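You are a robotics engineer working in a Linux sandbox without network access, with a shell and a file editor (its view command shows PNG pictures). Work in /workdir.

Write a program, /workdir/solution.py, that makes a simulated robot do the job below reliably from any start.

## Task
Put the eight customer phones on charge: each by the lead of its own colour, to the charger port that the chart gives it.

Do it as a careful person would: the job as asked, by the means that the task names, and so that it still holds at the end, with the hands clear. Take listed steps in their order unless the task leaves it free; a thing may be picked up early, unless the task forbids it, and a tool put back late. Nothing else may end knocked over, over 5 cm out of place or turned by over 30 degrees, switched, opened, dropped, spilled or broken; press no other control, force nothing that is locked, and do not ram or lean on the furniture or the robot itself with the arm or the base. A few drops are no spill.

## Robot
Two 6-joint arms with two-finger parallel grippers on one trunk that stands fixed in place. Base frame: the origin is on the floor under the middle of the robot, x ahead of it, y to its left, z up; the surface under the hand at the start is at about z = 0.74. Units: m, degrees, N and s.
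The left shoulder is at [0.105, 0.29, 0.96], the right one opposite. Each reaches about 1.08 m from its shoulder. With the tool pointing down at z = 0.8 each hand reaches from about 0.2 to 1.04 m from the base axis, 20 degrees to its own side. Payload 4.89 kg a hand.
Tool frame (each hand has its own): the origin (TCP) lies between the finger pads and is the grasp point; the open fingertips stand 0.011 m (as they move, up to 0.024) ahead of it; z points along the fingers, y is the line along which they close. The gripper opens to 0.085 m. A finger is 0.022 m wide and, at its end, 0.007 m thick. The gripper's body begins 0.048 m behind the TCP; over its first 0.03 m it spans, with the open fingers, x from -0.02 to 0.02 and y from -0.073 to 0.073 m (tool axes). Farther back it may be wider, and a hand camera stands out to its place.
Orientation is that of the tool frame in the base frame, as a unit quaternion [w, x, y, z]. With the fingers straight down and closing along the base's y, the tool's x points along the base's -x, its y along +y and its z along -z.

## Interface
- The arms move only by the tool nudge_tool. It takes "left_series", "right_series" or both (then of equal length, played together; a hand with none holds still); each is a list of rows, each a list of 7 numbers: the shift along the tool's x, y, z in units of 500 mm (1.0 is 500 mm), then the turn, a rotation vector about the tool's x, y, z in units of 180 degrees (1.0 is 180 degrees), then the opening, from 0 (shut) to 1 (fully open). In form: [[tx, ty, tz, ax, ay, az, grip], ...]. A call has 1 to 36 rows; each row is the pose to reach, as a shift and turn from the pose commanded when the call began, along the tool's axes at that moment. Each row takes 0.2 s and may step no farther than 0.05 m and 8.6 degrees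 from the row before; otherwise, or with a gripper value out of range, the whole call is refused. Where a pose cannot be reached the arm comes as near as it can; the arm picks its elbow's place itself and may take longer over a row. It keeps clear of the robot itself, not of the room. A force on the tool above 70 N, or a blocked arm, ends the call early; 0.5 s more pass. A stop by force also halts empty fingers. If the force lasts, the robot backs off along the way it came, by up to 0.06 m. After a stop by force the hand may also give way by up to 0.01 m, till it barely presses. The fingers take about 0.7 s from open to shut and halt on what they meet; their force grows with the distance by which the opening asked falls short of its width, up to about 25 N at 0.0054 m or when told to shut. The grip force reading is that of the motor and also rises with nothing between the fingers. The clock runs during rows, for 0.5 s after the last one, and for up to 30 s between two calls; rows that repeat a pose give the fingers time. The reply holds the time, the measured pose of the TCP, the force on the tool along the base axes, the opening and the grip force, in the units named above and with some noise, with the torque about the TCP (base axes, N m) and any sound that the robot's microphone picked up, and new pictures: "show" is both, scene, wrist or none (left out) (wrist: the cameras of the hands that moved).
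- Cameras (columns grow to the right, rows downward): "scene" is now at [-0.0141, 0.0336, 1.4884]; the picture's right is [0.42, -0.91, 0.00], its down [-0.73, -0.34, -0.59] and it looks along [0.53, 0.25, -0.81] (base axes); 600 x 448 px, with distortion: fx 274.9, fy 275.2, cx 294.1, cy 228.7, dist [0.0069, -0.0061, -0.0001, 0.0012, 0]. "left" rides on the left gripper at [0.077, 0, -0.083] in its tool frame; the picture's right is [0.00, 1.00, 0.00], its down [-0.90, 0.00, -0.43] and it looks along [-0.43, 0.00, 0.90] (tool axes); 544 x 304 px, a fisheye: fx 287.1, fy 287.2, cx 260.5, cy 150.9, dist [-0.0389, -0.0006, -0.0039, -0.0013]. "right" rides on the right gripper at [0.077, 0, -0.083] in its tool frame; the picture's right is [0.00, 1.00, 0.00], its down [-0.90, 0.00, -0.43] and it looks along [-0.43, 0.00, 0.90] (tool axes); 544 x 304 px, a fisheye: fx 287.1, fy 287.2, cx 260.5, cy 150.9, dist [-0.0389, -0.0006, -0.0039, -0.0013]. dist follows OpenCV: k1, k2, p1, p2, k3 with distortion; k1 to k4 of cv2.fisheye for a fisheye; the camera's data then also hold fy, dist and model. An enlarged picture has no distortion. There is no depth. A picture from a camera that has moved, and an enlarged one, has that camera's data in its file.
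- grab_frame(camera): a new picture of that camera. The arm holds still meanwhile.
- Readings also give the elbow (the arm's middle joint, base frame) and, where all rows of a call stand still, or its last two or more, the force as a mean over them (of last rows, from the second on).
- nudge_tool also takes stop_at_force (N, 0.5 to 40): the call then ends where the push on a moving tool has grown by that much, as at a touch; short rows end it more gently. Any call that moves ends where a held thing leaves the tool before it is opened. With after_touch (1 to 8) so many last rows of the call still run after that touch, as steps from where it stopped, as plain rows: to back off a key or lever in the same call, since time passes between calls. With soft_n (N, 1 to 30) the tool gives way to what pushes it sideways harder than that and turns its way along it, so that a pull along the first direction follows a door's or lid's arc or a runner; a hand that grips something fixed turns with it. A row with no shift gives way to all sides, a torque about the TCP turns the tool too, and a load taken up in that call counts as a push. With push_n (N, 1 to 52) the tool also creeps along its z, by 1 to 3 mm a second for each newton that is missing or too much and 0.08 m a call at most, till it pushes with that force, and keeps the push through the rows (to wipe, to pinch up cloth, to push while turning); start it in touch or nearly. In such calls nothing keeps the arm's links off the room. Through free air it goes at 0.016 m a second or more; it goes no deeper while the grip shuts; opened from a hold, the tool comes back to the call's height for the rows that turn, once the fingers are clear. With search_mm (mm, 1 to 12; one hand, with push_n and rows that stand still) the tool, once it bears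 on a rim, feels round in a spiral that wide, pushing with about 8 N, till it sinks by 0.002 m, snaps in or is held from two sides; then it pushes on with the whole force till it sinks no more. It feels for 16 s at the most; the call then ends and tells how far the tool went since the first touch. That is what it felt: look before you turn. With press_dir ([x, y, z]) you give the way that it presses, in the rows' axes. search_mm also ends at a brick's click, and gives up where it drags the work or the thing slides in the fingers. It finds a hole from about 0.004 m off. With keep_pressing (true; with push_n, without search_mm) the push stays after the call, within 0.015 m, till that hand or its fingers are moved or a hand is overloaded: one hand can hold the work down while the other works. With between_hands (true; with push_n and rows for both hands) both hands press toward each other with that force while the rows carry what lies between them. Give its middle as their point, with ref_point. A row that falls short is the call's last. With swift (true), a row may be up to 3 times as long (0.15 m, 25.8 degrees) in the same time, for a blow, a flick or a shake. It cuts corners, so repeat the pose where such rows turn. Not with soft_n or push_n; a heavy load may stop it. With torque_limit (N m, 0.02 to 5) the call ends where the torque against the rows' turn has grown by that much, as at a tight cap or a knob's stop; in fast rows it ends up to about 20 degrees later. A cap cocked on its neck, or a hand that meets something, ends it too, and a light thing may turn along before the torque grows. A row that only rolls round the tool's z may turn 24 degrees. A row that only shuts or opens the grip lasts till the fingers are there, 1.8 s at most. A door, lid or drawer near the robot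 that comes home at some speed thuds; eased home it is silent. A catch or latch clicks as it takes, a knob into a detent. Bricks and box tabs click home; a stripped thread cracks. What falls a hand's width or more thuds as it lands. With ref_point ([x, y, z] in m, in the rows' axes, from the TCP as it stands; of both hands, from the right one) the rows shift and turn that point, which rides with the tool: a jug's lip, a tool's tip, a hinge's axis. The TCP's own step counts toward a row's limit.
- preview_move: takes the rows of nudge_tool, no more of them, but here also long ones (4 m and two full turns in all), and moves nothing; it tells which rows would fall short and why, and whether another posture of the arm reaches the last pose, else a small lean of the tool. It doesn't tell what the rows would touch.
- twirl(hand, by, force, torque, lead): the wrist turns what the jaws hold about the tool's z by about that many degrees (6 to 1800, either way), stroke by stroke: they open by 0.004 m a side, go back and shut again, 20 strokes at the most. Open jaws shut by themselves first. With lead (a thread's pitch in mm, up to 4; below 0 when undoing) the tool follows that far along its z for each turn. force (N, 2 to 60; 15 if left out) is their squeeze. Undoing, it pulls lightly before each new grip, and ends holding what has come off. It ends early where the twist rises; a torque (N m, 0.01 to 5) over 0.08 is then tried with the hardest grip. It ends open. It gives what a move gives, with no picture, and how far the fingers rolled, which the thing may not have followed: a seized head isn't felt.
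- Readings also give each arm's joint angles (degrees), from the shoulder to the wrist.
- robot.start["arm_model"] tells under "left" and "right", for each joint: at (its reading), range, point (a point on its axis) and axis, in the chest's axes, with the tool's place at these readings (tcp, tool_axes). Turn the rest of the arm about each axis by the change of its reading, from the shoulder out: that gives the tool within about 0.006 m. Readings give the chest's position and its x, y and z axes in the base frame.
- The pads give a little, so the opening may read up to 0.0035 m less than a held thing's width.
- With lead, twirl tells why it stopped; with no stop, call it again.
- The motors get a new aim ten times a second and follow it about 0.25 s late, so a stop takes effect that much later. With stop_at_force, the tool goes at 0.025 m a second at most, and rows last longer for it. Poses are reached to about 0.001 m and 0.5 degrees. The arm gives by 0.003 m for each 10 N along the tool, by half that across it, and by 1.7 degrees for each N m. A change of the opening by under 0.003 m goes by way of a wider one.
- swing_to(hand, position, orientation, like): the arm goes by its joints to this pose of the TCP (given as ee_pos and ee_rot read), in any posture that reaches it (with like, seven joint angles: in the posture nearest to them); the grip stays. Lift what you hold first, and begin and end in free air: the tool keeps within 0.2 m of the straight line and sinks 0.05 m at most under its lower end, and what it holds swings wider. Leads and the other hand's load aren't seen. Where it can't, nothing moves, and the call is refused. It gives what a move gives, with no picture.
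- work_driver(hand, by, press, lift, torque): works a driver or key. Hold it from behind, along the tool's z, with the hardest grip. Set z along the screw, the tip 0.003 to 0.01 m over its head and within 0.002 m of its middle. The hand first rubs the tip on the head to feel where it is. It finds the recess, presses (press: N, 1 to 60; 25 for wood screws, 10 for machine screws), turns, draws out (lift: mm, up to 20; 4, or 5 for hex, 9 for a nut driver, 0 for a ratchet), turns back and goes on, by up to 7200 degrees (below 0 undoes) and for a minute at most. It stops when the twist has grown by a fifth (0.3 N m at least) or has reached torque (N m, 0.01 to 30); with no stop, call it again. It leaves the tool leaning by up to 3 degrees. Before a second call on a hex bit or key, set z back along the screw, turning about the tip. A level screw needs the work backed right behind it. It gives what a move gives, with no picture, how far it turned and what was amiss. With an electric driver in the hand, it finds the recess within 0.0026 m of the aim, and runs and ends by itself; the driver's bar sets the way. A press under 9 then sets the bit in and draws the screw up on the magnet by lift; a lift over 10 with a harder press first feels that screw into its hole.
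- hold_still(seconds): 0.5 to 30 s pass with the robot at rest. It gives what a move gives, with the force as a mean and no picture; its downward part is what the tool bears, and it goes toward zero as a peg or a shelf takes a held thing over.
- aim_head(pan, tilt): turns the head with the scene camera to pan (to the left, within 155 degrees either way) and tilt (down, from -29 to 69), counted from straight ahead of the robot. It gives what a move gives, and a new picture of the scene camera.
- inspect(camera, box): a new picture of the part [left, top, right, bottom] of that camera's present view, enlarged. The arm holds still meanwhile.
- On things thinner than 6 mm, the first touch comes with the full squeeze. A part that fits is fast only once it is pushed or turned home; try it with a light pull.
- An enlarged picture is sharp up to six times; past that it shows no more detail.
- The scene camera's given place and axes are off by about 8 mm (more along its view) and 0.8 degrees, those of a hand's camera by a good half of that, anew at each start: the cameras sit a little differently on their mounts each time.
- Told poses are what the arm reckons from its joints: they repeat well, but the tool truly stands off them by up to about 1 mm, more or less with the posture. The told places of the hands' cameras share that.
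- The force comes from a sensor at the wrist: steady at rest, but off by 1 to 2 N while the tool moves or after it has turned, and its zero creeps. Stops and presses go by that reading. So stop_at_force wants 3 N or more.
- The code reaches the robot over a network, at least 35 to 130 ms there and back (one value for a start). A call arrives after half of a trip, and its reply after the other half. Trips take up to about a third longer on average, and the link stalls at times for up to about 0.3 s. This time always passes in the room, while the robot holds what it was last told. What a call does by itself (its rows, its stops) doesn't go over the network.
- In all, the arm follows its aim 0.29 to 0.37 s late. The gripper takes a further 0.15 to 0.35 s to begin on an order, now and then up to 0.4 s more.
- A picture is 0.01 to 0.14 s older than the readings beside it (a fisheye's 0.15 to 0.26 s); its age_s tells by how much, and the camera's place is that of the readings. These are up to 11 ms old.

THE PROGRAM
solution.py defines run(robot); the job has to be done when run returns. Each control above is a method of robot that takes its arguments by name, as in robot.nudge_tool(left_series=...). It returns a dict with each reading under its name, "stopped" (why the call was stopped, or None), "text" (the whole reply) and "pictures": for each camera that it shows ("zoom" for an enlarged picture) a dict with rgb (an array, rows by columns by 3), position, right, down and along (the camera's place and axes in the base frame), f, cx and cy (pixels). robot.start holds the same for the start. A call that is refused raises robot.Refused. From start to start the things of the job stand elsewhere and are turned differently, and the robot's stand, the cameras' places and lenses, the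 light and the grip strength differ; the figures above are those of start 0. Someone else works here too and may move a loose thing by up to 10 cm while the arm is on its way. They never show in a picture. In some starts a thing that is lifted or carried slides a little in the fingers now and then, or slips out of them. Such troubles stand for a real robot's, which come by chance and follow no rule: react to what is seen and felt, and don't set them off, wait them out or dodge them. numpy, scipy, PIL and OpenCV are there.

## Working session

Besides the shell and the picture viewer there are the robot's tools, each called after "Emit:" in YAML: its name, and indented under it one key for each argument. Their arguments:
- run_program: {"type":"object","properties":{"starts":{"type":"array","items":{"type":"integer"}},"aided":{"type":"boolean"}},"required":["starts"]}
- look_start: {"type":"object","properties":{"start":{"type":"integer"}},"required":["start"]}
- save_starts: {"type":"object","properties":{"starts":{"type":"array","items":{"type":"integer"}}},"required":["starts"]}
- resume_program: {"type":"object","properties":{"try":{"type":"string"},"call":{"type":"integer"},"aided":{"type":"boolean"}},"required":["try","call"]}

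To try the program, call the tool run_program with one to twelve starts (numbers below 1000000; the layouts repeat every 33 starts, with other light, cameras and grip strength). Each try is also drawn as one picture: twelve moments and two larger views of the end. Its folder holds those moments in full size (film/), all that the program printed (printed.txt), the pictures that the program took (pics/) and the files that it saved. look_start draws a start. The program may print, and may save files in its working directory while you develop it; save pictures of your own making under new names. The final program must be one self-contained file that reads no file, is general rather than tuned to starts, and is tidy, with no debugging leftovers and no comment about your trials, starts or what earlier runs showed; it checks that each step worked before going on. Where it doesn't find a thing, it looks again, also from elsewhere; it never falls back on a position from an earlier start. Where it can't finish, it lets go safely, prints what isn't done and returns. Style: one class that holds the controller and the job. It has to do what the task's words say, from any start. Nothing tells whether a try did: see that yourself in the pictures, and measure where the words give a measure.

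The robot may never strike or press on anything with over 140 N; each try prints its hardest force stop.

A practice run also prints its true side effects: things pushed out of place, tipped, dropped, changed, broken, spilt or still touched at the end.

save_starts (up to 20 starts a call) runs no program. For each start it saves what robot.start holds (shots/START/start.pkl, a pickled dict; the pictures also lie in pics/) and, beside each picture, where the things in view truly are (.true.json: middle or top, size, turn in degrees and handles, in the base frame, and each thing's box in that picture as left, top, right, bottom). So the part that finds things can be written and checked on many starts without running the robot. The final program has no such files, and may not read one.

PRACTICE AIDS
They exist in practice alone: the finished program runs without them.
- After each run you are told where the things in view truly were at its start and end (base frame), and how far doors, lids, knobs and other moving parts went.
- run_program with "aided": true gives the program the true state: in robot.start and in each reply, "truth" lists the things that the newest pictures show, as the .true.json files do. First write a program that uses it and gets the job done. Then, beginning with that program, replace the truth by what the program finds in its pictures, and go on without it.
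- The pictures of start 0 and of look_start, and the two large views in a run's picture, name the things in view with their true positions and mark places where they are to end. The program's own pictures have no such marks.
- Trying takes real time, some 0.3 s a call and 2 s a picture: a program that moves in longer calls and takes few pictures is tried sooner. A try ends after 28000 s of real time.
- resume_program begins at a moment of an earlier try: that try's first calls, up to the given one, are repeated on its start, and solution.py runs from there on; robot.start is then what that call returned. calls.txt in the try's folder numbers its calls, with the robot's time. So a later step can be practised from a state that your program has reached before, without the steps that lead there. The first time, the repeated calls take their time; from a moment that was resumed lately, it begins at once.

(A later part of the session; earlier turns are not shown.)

```bash
cd /workdir && sed -n 521,1100p src/e_main.py
```

```text
        for view, trace in self.search(end):
            for which, plug in self.sightings_of(end, [view]):
                if all(which is not other or apart(plug, old)[0] > 0.01 for other, old in tried):
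                    tried.append((which, plug))
                    if grip := self.line_up(which, plug):
                        return grip
            if len(trace) and (grip := self.line_up_on_cable(end, view, trace)):
                return grip
        return None

    def holding(self):
        shape = self.held.end.shape
        return (max(shape.thick - 2.5 * MM, 0.8 * MM) < self.width()
                < max(shape.width, self.held.width) + 1.8 * MM)

    def close_on(self, grip):
        self.held = grip
        self.set_fingers(0.0)
        if not self.holding():
            raise RuntimeError("the fingers did not close on it")

    def pick(self, grip):
        """Goes down from hovering and takes hold; for a cable, right down to the desk."""
        self.glide(shifted(grip.tool, 0.016 * UP), opening=grip.opening)
        before = self.force()
        self.glide(grip.tool, grip.tool, step=0.007)
        if self.force()[2] - before[2] > (6 if grip.direct else 11):
            raise RuntimeError("a finger came down on something")
        if grip.end.name == "cable":
            self.glide(shifted(grip.tool, -5 * MM * UP), step=MM, stop_at_force=3)
        self.close_on(grip)
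        grip.held = squeezed(grip.end.shape, grip.held, self.width())
        grip.direct = grip.direct and self.seat_costs(self.hand, grip.end, grip.held, grip.width).min() < 20

    def over_socket(self):
        """The tool's pose, moved up or down till the held plug's tip just clears the socket."""
        end, tool = self.held.end, self.tool()
        height = end.socket[2] + end.shape.tip[-1, 0] + 1.5 * MM
        return shifted(tool, (height - (tool @ self.held.held)[2, 3]) * UP)

    def draw_out(self):
        """Lifts the held plug out of its socket. A phone is leant so that its slot holds it back."""
        over = self.over_socket()
        if self.held.end.name == "phone":
            for start, way in ((self.tool(), LEFT), (over, -LEFT)):
                self.glide(start, shifted(start, 0.008 * way), step=0.0016, stop_at_force=5)
                leant = shifted(self.tool(), 1.5 * MM * way)
                self.glide(leant, shifted(leant, 0.013 * UP), step=0.003)
        self.glide(shifted(over, 0.012 * UP), step=0.004)

    def unplug(self, end):
        """Draws a seated plug out with the grip that put it in."""
        grip = end.seated
        self.use(grip.hand)
        self.travel(backed_off(grip.tool), opening=grip.width + 0.006)
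        self.glide(grip.tool, grip.tool, step=0.01)
        self.close_on(grip)
        self.draw_out()
        if not self.pops:
            self.glide(grip.tool, step=0.003, stop_at_force=10)
            raise RuntimeError(f"its plug did not come out of the {end.name}")
        self.pops, end.seated, grip.direct = 0, None, False
        self.glide(shifted(grip.tool, [-0.08, 0, 0.05] if end.name == "charger" else 0.06 * UP))

    # ------------------------------------------------------------ carrying and laying out

    def carry(self, stops, goal):
        """Brings the held plug by these places to the goal, lifting a loose lead clear first."""
        if self.tool()[2, 3] < 0.05:
            self.glide(hovering(self.tool()), step=0.02)
        here = self.tool()[:3, 3]
        ways = [stops, [here + 0.04 * UP, *stops], [stop + 0.02 * UP for stop in stops]]
        if not self.held.end.other.seated:
            ways = []
            for height, wide in product((0.38, 0.33, 0.27), (0.24, 0.19)):
                way = [(min(here[0], 0.24), here[1])]
                if here[0] > -0.04:
                    side = np.copysign(wide, here[1])
                    way += [(min(here[0], 0.2), side), (-0.1, side)]
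                way = [np.append(place, height) for place in way]
                ways.append([here - 0.05 * self.tool()[:3, 2], *way, *stops])
        self.travel(goal, ways, step=0.035)
        if not self.holding():
            raise RuntimeError("it slipped out of the fingers")

    def overpass(self, end):
        """Places by which a lead's loose end rises to its socket, with the cable kept in front."""
        across = end.socket[1] - 0.012
        stops = [np.array([-0.11, (across + end.other.socket[1]) / 2, 0.2]),
                 np.array([-0.01, across, 0.25])]
        return stops if end.name == "phone" else stops[:1]

    def lying_places(self, count=2500):
        """Random ways to put the held plug down, the best first: costs, plug and tool poses.

        A plug that its cable rolls the awkward way lies flatter if the cable curves to the right.
        """
        grip, end, draw = self.held, self.held.end, self.random.uniform
        shape, tied = end.shape, end.other.seated
        flat = grip.skew if shape.width == shape.thick else 180 * round(grip.skew / 180)
        places, yaw = draw((-0.25, -0.34, 0), (-0.08, 0.28, 0), (count, 3)), draw(0, 360, count)
        costs = np.zeros(count)
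        if tied:
            bearing, curl = draw(125, 240, count), draw(-25, 15) - 55 * (20 < grip.skew - flat < 68)
            places = end.other.socket * [1, 1, 0] + (0.215 - abs(curl) / 2500) * turned(bearing)[:, :, 0]
            yaw = bearing + curl
            costs += 3 * (abs(bearing[:, None] - end.bearings) < 12).sum(1)
        bank = (grip.skew - flat) * self.random.choice([0, 0, 0.33, 0.67, 1], count)
        plugs = pose(places + breadth(shape, bank + 90)[:, None] / 2 * UP, turned(yaw, 0, flat + bank))
        tools = plugs @ np.linalg.inv(grip.held)
        lowest = carried(tools, finger_corners(grip.width + 0.01))[..., 2].min(1)
        tools = shifted(tools, np.maximum(1.2 * MM - lowest, 0)[:, None] * UP)
        if end.name == "cable":
            plugs = pose(places, turned(yaw + 90))
        strip = grid(np.linspace(-0.08 if tied else -0.33, 0.02, 16), (-0.02, 0, 0.02), [0])
        cover = self.clutter(carried(plugs, strip), end.label).mean(1)
        room = self.room(self.hand, np.array([tools, hovering(tools)]), grip.width + 0.014, True)[0].min(0)
        costs += 20 * cover + self.effort(self.hand, tools) + abs(bank) / 12
        return [(costs[k], plugs[k], tools[k]) for k in np.argsort(costs) if room[k] > 0]

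    def outcomes(self, plug):
        """Where the plug that is wanted next may come to rest, if the held one is put down so.

        A lead that is plugged in at its other end keeps its new bearing, but springs back in shape.
        """
        grip, end = self.held, self.held.end
        if not end.other.seated:
            return [plug if end.name == "charger" else plug @ pose([-0.32, 0, 0], turned(180))]
        foot, old = end.other.socket * [1, 1, 0], grip.tool @ grip.held
        bearing = bearing_of(plug[:3, 3] - foot)
        return [*(pose(foot, turned(bearing)) @ pose([0.185, 0, 5 * MM], turned([-25, 15], 0, grip.skew))),
                pose(foot, turned(bearing - bearing_of(old[:3, 3] - foot))) @ shifted(old, -foot)]

    def lay_out(self):
        """Puts the held lead down before the charger, where it can be gripped better."""
        grip, end, tied = self.held, self.held.end, self.held.end.other.seated
        wanted = end if tied or end.name == "charger" else end.other
        if tied and not grip.direct:
            end.bearings.append(bearing_of((grip.tool @ grip.held)[:3, 3] - end.other.socket))
        options = []
        for cost, plug, tool in self.lying_places()[::15 if tied else 3][:40]:
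            after = [self.choose_grip(wanted, lying, swivels=[0]) for lying in self.outcomes(plug)]
            options.append((cost + np.mean([next_grip.cost if next_grip else 20 for next_grip in after]),
                            plug, tool))
            if len(options) > 10 and min(option[0] for option in options) < cost + 2.5:
                break
        if not options:
            raise RuntimeError("there is no room to lay it out")
        _, plug, tool = min(options, key=lambda option: option[0])
        near, stops = (plug + 2 * self.outcomes(plug)[0])[:3, 3] / 3, [tool[:3, 3] + 0.03 * UP]
        if not tied:
            stops.insert(0, stops[0] + 0.3 * UP - 0.27 * plug[:3, 0])
        elif self.tool()[0, 3] > 0 and self.tool()[2, 3] > 0.1:
            stops = self.overpass(end)[::-1] + stops
        self.carry(stops, shifted(tool, 0.01 * UP))
        self.glide(tool, step=0.005)
        self.release(0.014, hovering(tool))
        wanted.near, wanted.laid = near, plug if end.name == "charger" else None

    def release(self, gap, away):
        self.set_fingers(self.held.width + gap)
        self.held = None
        self.glide(away, step=0.02)

    def withdraw(self):
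        """Backs the open hand away wrist first, so that no cable stays hooked over it."""
        swings = twist(self.random.normal(0, 0.35, (400, 6)) * np.repeat([0, 1], 3))
        frames = self.tool() @ swings @ pose([0, 0, -0.08])
        room, tangle = self.room(self.hand, frames, self.width())
        costs = self.effort(self.hand, frames) + 30 * tangle + tightness(room - 0.01)
        with suppress(*self.troubles):
            self.travel(frames[costs.argmin()], [[]] if np.isfinite(costs.min()) else [])

    # ------------------------------------------------------------ plugging in

    def landing(self, end):
        """The way from the port to a bare place where the loose end can be taken up again."""
        options, tied = [], Record(**{**vars(end.other), "other": Record(seated=True)})
        for bearing in range(140, 231, 10):
            plug = pose(end.socket * [1, 1, 0] + 5 * MM * UP, turned(bearing)) @ pose([0.2, 0, 0])
            spots = out_of(plug, grid(np.linspace(-0.06, 0.05, 8), np.linspace(-0.04, 0.04, 5), [0]))
            grip = self.choose_grip(tied, plug, swivels=[0])
            options.append((10 * self.clutter(spots, end.label).mean() + abs(bearing - 190) / 40
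                            + (grip.cost if grip else 20) / 3, bearing))
        return turned(min(options)[1])[:, 0]

    def check_hold(self):
        """Measures again how the plug sits in the fingers, and tells whether it was made out."""
        if not self.holding():
            raise RuntimeError("it slipped out of the fingers")
        tool, grip, shape = self.tool(), self.held, self.held.end.shape
        grip.held = squeezed(shape, grip.held, self.width())
        guess = tool @ grip.held
        view = self.look(out_of(guess, [-shape.length / 2, 0, 0]), 0.028)
        view.pads = Record(tool=tool, gap=self.width())
        rolled = shape.width > shape.thick and abs(grip.held[1, 2]) > 0.07
        across = 1 - 0.6 * abs(grip.held[1, 1:3])
        spread = np.array([1.5 * MM, *0.5 * MM * across, 0.12 if rolled else 0.04, *0.04 * across[::-1]])
        steps = np.diag([2.5 * MM, 2 * MM, 2 * MM, 0.2, 0.09, 0.09])[[3] * int(rolled) + [0, 1, 2, 4, 5]]
        changes = [0 * spread] + [way * step for far in (1, 2) for step in steps for way in (far, -far)]
        best = 0.0
        for k, change in enumerate(changes):
            plug, share = fit_plug([view], shape, about_middle(guess, shape, change), spread)
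            share -= 0.04 * change.any()
            if share > max(best, 0.7):
                grip.held = np.linalg.inv(tool) @ plug
            best = max(best, share)
            if best > 0.85 and k >= 2 * rolled:
                break
        return best > 0.6

    def best_seat(self):
        """The handiest way round for the held plug, and the tool's pose over the socket."""
        grip, end = self.held, self.held.end
        before, home = self.approach(end, grip.held)
        costs = (self.seat_costs(self.hand, end, grip.held, grip.width)
                 + 0.4 * self.effort(self.hand, home))
        if np.isinf(costs.min()) or into(grip.held, finger_corners(self.width()))[:, 0].max() > MM:
            raise RuntimeError("it has shifted in the fingers")
        return end.seats[costs.argmin()], before[costs.argmin()]

    def push_home(self, seat):
        """Feels for the socket with the held plug, pushes it in and tells whether it snapped.

        A phone rocks with a tip that is dragged across it, so that way it is tapped first.
        """
        end, held = self.held.end, self.held.held
        tip, home = end.shape.tip[-1, 0], seat @ np.linalg.inv(held)
        above = shifted(home, (tip + 2.5 * MM) * UP)

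        def depth():
            return tip + seat[2, 3] - (self.tool() @ held)[2, 3]

        def snapped():
            return "snap" in self.reading["text"] and depth() > MM

        def press(*way, force):
            self.glide(*way, shifted(way[-1], -(tip + 0.01) * UP), step=0.0016, stop_at_force=force)
            return snapped()

        def press_on():
            return depth() > (1 if end.name == "phone" else 2.5) * MM and press(self.tool(), force=27)

        self.glide(shifted(home, (tip - depth()) * UP), above, above, step=0.015)
        aim = shifted(above, (above - self.tool())[:3, 3] * [0.8, 0.8, 0]
                      + 0.5 * MM * unit(home[:3, 2] * [1, 1, 0]))
        for across in (0, 1.8 * MM, -1.8 * MM) if end.name == "phone" else [0]:
            start = shifted(aim, across * LEFT)
            if press(self.over_socket(), start, start, force=18 if end.name == "phone" else 8):
                return True
            if not self.reading["stopped"]:
                break
            if press_on():
                return True
        else:
            start = shifted(aim, -1.5 * MM * UP)
            self.glide(self.over_socket(), aim, start, step=0.004)
            self.play([start] * 3, push_n=18, search_mm=4, press_dir=(-home[2, :3]).tolist())
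            if snapped() or press_on():
                return True
        self.draw_out()
        return False

    def clear_socket(self, seat, before):
        """Brushes cables off the socket with the plug's tip, then looks whether a phone has moved."""
        end = self.held.end
        over = shifted(seat @ np.linalg.inv(self.held.held), (end.shape.tip[-1, 0] + 1.5 * MM) * UP)
        strokes = shifted(over, [(0.016, 0, 0), (-0.016, 0, 0)])
        strokes = strokes[self.room(self.hand, strokes, self.width())[0] > -2 * MM]
        self.glide(over, *strokes, over, step=0.005, stop_at_force=8)
        self.glide(before, before, step=0.015)
        if end.name == "phone":
            place = spot_socket(self.look(end.socket, 0.025), end.socket, end.shape)
            if place is not None:
                end.seats[:, :3, 3] = place

    def insert(self):
        """Carries the held plug to its socket, plugs it in and lets go."""
        grip, end = self.held, self.held.end
        if end.other.seated:
            stops = self.overpass(end)
        else:
            outward, foot = self.landing(end), end.socket * [1, 1, 0]
            end.other.near = foot + 0.19 * outward
            stops = [foot + 0.29 * outward + 0.3 * UP, foot + 0.2 * outward + 0.165 * UP]
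        self.carry(stops, self.best_seat()[1])
        for along in (0, 1.3 * MM, -1.3 * MM):
            if self.pops:
                raise RuntimeError("a plug was heard to come out")
            if not self.check_hold() and along:
                break
            seat, before = self.best_seat()
            if apart(before, self.tool())[1] > 20:
                self.travel(before, [[]])
            if self.push_home(shifted(seat, [along, 0, 0])):
                end.seated, grip.tool = grip, self.tool()
                self.release(0.007, backed_off(grip.tool))
                self.withdraw()
                return
            self.clear_socket(seat, before)
        raise RuntimeError("its plug did not go into the socket")

    # ------------------------------------------------------------ the job

    def check_plugs(self):
        """Looks at the seated plugs from a few sides, and strikes off those that are not there."""
        for end in self.ends:
            end.seen = 0.0 if end.seated else 1.0
        views = 0
        for bearing in (35, -35, 55, -55, 20, -20):
            doubtful = [end for end in self.ends if end.seen < 0.75]
            if not doubtful or views > 2:
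                break
            cost, frame = self.viewpoint(
                self.hand, np.mean([end.socket for end in doubtful], 0),
                self.sights(42, 58, (bearing - 8, bearing + 8)), 0.38, (0.1, 0.3))
            if np.isfinite(cost):
                self.travel(frame, opening=FULL_OPENING)
                view, views = None, views + 1
                for end in doubtful:
                    if view is None or not in_picture(view, project(view, end.socket), 80):
                        view = self.look_at_desk(end.socket - [0, 0.04, 0], 0.13)
                    end.seen = max(end.seen, standing_share(view, end))
        for end in sorted(self.ends, key=lambda end: end.seen):
            if views > 1 and end.seen < (0.75 if self.pops > 0 else 0.1):
                print(f"The {end.colour} lead has come out of the {end.name}.")
                end.seated, end.near, self.pops = None, end.socket, self.pops - 1
        self.pops = 0

    def connect(self, pair):
        """Plugs one lead into the charger and then into its phone."""
        for _ in range(14):
            try:
                if self.pops:
                    self.check_plugs()
                end = next((end for end in pair if not end.seated), None)
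                if end is None:
                    return
                if grip := self.find_grip(end):
                    self.pick(grip)
                elif end.other.seated:
                    self.unplug(end.other)
                else:
                    print(f"The {end.colour} lead was not found where it can be gripped.")
                    return
                if self.held.direct:
                    self.insert()
                else:
                    self.lay_out()
            except self.troubles as trouble:
                print(f"The {pair[0].colour} lead: {trouble}.")
                for either in pair:
                    either.near = self.tool()[:3, 3]
                self.recover()

    def recover(self):
        """Puts down what the fingers still hold and gets them clear."""
        for _ in range(3):
            if self.held and self.width() > 0.8 * MM and self.tool()[2, 3] > 0.04:
                if not getattr(self.held.end, "seated", None):
                    with suppress(*self.troubles):
                        self.lay_out()
        with suppress(*self.troubles):
            if self.held:
                self.release(0.008, hovering(self.tool()))
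            elif self.tool()[2, 3] < 0.25:
                self.glide(hovering(self.tool()))

    def prepare(self):
        """Finds the station and reads the job. The left hand can do it alone if it must."""
        self.calibrated = []
        self.find_station()
        for self.hand in HANDS[::-1]:
            self.park()
        self.read_job()
        with suppress(*self.troubles):
            self.use("right")
            self.calibrate()
        self.use("left")
        self.calibrate()
        self.survey(SEARCH_SPOTS[2])

    def done(self):
        return self.ends and all(end.seated for end in self.ends) and not self.pops

    def run(self):
        for _ in range(4):
            try:
                if "left" not in self.calibrated:
                    self.prepare()
                for end in self.ends[::2]:
                    self.connect((end, end.other))
                self.check_plugs()
                self.park()
            except self.troubles as trouble:
                print(f"Trouble: {trouble}.")
                self.recover()
                continue
            if self.done():
                print("All eight phones are on charge.")
                return
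        undone = [f"the {end.colour} lead to the {end.name}" for end in self.ends if not end.seated]
        print("Not done:", ", ".join(undone) or ("the last check" if self.ends else "all leads"))


def run(robot):
    PhoneCharger(robot).run()
```

```bash
cd /workdir && cat src/z_dev.py && rm -rf tmp/src_v6 && cp -r src tmp/src_v6 && sh mk.sh tmp/main.py && tail -12 solution.py
```

```text
import pickle, time, functools, traceback, zlib
np.set_printoptions(suppress=True, linewidth=200)
SAVE = True; LIMIT = 1e9
def E(F): return '(%.1f %.1f %.1f | %.0f %.0f %.0f)' % (*F[:3, 3] * 1000, *(Rotation.from_matrix(F[:3, :3] @ turned(0, 0.001)).as_euler('ZYX', degrees=True)))
def D(A, B): G = np.linalg.inv(A) @ B; return '(%.1f %.1f %.1f | %.1f %.1f %.1f)' % (*G[:3, 3] * 1000, *np.degrees(Rotation.from_matrix(G[:3, :3]).as_rotvec()))
class Counted:
    def __init__(s, r): s.r, s.n = r, 0
    def __getattr__(s, k):
        a = getattr(s.r, k)
        if k in ('start', 'Refused'): return a
        def f(**kw): s.n += 1; return a(**kw)
        return f
class Dev(PhoneCharger):
    def __init__(s, robot):
        global JOB; JOB = s; s.t0 = time.time(); s.npic = 0; s.notes = []
        super().__init__(Counted(robot))
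    def log(s, *a): print('[%d %.0f %.0f]' % (s.robot.n, s.reading['clock'], time.time() - s.t0), *a, flush=True, file=open('log.txt', 'a') if SAVE else None)
    def play(s, frames, opening=None, **o):
        if s.reading['clock'] > LIMIT: raise TimeoutError
        r = super().play(frames, opening, **o)
        extra = [l for l in s.reading['text'].split('\n') if l and not l.startswith(('left_', 'right_', 'clock', 'chest', 'head p', 'left joints', 'right joints'))]
        s.log('  mv', s.hand[0], len(frames), E(s.tool() @ pose(rot=FINGERS_DOWN)), 'err', ((s.tool() - frames[-1])[:3, 3] * 1000).round(1), 'F', s.force(), 'w %.1f' % (s.width() * 1000), *(extra or [r or '']))
        return r
    def look(s, *a, **k):
        v = super().look(*a, **k); s.npic += 1; v.n = s.npic; v.tool = s.tool(); v.width = s.width(); s.keep(v); return v
    def look_at_desk(s, *a, **k):
        v = super().look_at_desk(*a, **k); s.keep(v); return v
    def keep(s, v):
        if SAVE: open('v%03d.pkz' % v.n, 'wb').write(zlib.compress(pickle.dumps(dict(vars(v), rgb=v.rgb.astype(np.uint8))), 1))
    def survey(s, *a, **k):
        v = super().survey(*a, **k); s.log('survey', a[0].round(2), v and v.n); return v
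    def calibrate(s):
        super().calibrate(); s.log('calibrated', s.hand, D(np.eye(4), s.station[s.hand]), D(np.eye(4), s.mount[s.hand]))
    def note(s, k, end): s.notes.append('%s:%s' % (k, end.colour[:2] + end.name[:2]))
    def told_grip(s, g): s.log('GRIP', g and '%s %s direct %d slope %d side %d width %.0f open %.0f crowd %.2f flaw %.1f skew %.0f sw %d cost %.1f' % (g.end.name, g.hand, g.direct, g.slope, g.side, g.width * 1000, g.opening * 1000, g.crowd, g.flaw, g.skew, g.swivel, g.cost)); return g
    def line_up(s, end, plug): s.log('line up', end.colour, end.name, E(plug)); return s.told_grip(super().line_up(end, plug))
    def line_up_on_cable(s, end, *a): s.note('CABLE', end); return s.told_grip(super().line_up_on_cable(end, *a))
    def connect(s, pair):
        s.log('=====', pair[0].colour); super().connect(pair); s.log('DONE' if pair[1].seated else 'FAILED', pair[0].colour); after_lead(s, pair)
    def lay_out(s): s.log('lay out'); s.held.end.name == 'charger' or s.note('lay', s.held.end); return super().lay_out()
    def unplug(s, end): s.log('UNPLUG'); s.note('UNPLUG', end); return super().unplug(end)
    def landing(s, end): r = super().landing(end); s.log('landing %.0f' % (np.degrees(np.arctan2(r[1], r[0])) % 360)); return r
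    def push_home(s, seat):
        n = s.robot.n; r = super().push_home(seat); s.log('PUSH', r, 'calls', s.robot.n - n, D(seat, s.tool() @ s.held.held))
        if not r: s.note('MISS', s.held.end)
        return r
    def check_hold(s):
        old = s.held.held; FITS.clear(); r = super().check_hold(); s.log('hold v%d' % s.npic, D(old, s.held.held), '%.2f %.2f n%d' % (FITS[0], max(FITS), len(FITS))); mark([s.npic], s.held.end.shape, s.tool() @ s.held.held); return r
    def check_plugs(s):
        s.log('CHECK pops', s.pops); super().check_plugs(); s.log('seen', *['%.2f' % e.seen for e in s.ends], 'v%d' % s.npic)
    def clear_socket(s, *a):
        v = s.look(s.held.end.socket, 0.035); s.log('miss v%d' % v.n); super().clear_socket(*a)
    def recover(s): m = traceback.format_exc().split('\n')[-2]; s.log('TROUBLE', m if 'RuntimeError' in m else traceback.format_exc()); s.notes.append('T:' + '_'.join(m.split()[1:5])); return super().recover()
    def release(s, *a): s.held.end.name == 'phone' and not s.held.end.seated and s.log('RELEASE', E(s.tool() @ s.held.held)); return super().release(*a)
def after_lead(job, pair): pass
FITS = []; MARKS = []
def mark(ns, shape, F):
    MARKS.append((ns, vars(shape), F))
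    if SAVE: pickle.dump(MARKS, open('marks.pkl', 'wb'))
def spy(name, show):
    f = globals()[name]
    def g(*a, **k): r = f(*a, **k); show(r, *a); return r
    globals()[name] = g
spy('fit_plug', lambda r, *a: FITS.append(r[1]))
spy('measure_plug', lambda r, vs, l, sh, *a: (JOB.log('measured', [v.n for v in vs], E(r[0]), '%.2f' % r[1]), mark([v.n for v in vs], sh, r[0])))
spy('spot_plugs', lambda r, v, l, sh, *a: r and JOB.log(' spotted v%d w%.0f' % (v.n, sh.width * 1000), *['%.2f%s' % (q, E(F)) for q, F in r]))
spy('spot_socket', lambda r, v, p, *a: JOB.log('socket v%d' % v.n, None if r is None else ((r - p) * 1000).round(1)))
spy('adjust', lambda r, si, *a: JOB.log(' adjust', [len(x[1]) for x in si], '%.2f' % r[2], D(np.eye(4), r[0]), D(np.eye(4), r[1])))
spy('name_colours', lambda r, *a: JOB.log('colours', *r[0], '%.2f' % r[1]))
def run(robot):
    job = Dev(robot)
    try: main(job)
    except Exception: job.log(traceback.format_exc()); job.notes.append('CRASH')
    m = ('END seated', sum(bool(e.seated) for e in job.ends), 'pics', job.npic, 'real %.0f' % (time.time() - job.t0), *job.notes); job.log(*m); SAVE and print(*m)
def main(job): job.run()
    job = Dev(robot)
    try: main(job)
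    except Exception: job.log(traceback.format_exc()); job.notes.append('CRASH')
    m = ('END seated', sum(bool(e.seated) for e in job.ends), 'pics', job.npic, 'real %.0f' % (time.time() - job.t0), *job.notes); job.log(*m); SAVE and print(*m)
def main(job): job.run()
LIMIT = 1500
def after_lead(job, pair):
    if job.robot.n > getattr(job, 'shot', 0): v = job.look(np.array([0.02, 0.0, 0.1]), 0.3, 'scene'); job.log('scene v%d' % v.n); job.shot = job.robot.n
def main(job):
    try: job.run()
    except TimeoutError: job.log('TIMEOUT'); job.notes.append('TIMEOUT')
    v = job.look(np.array((0.05, 0, 0.1)), 0.2, 'scene'); job.log('final scene v%d' % v.n); job.notes.append('|%.0f|' % job.reading['clock'])
```

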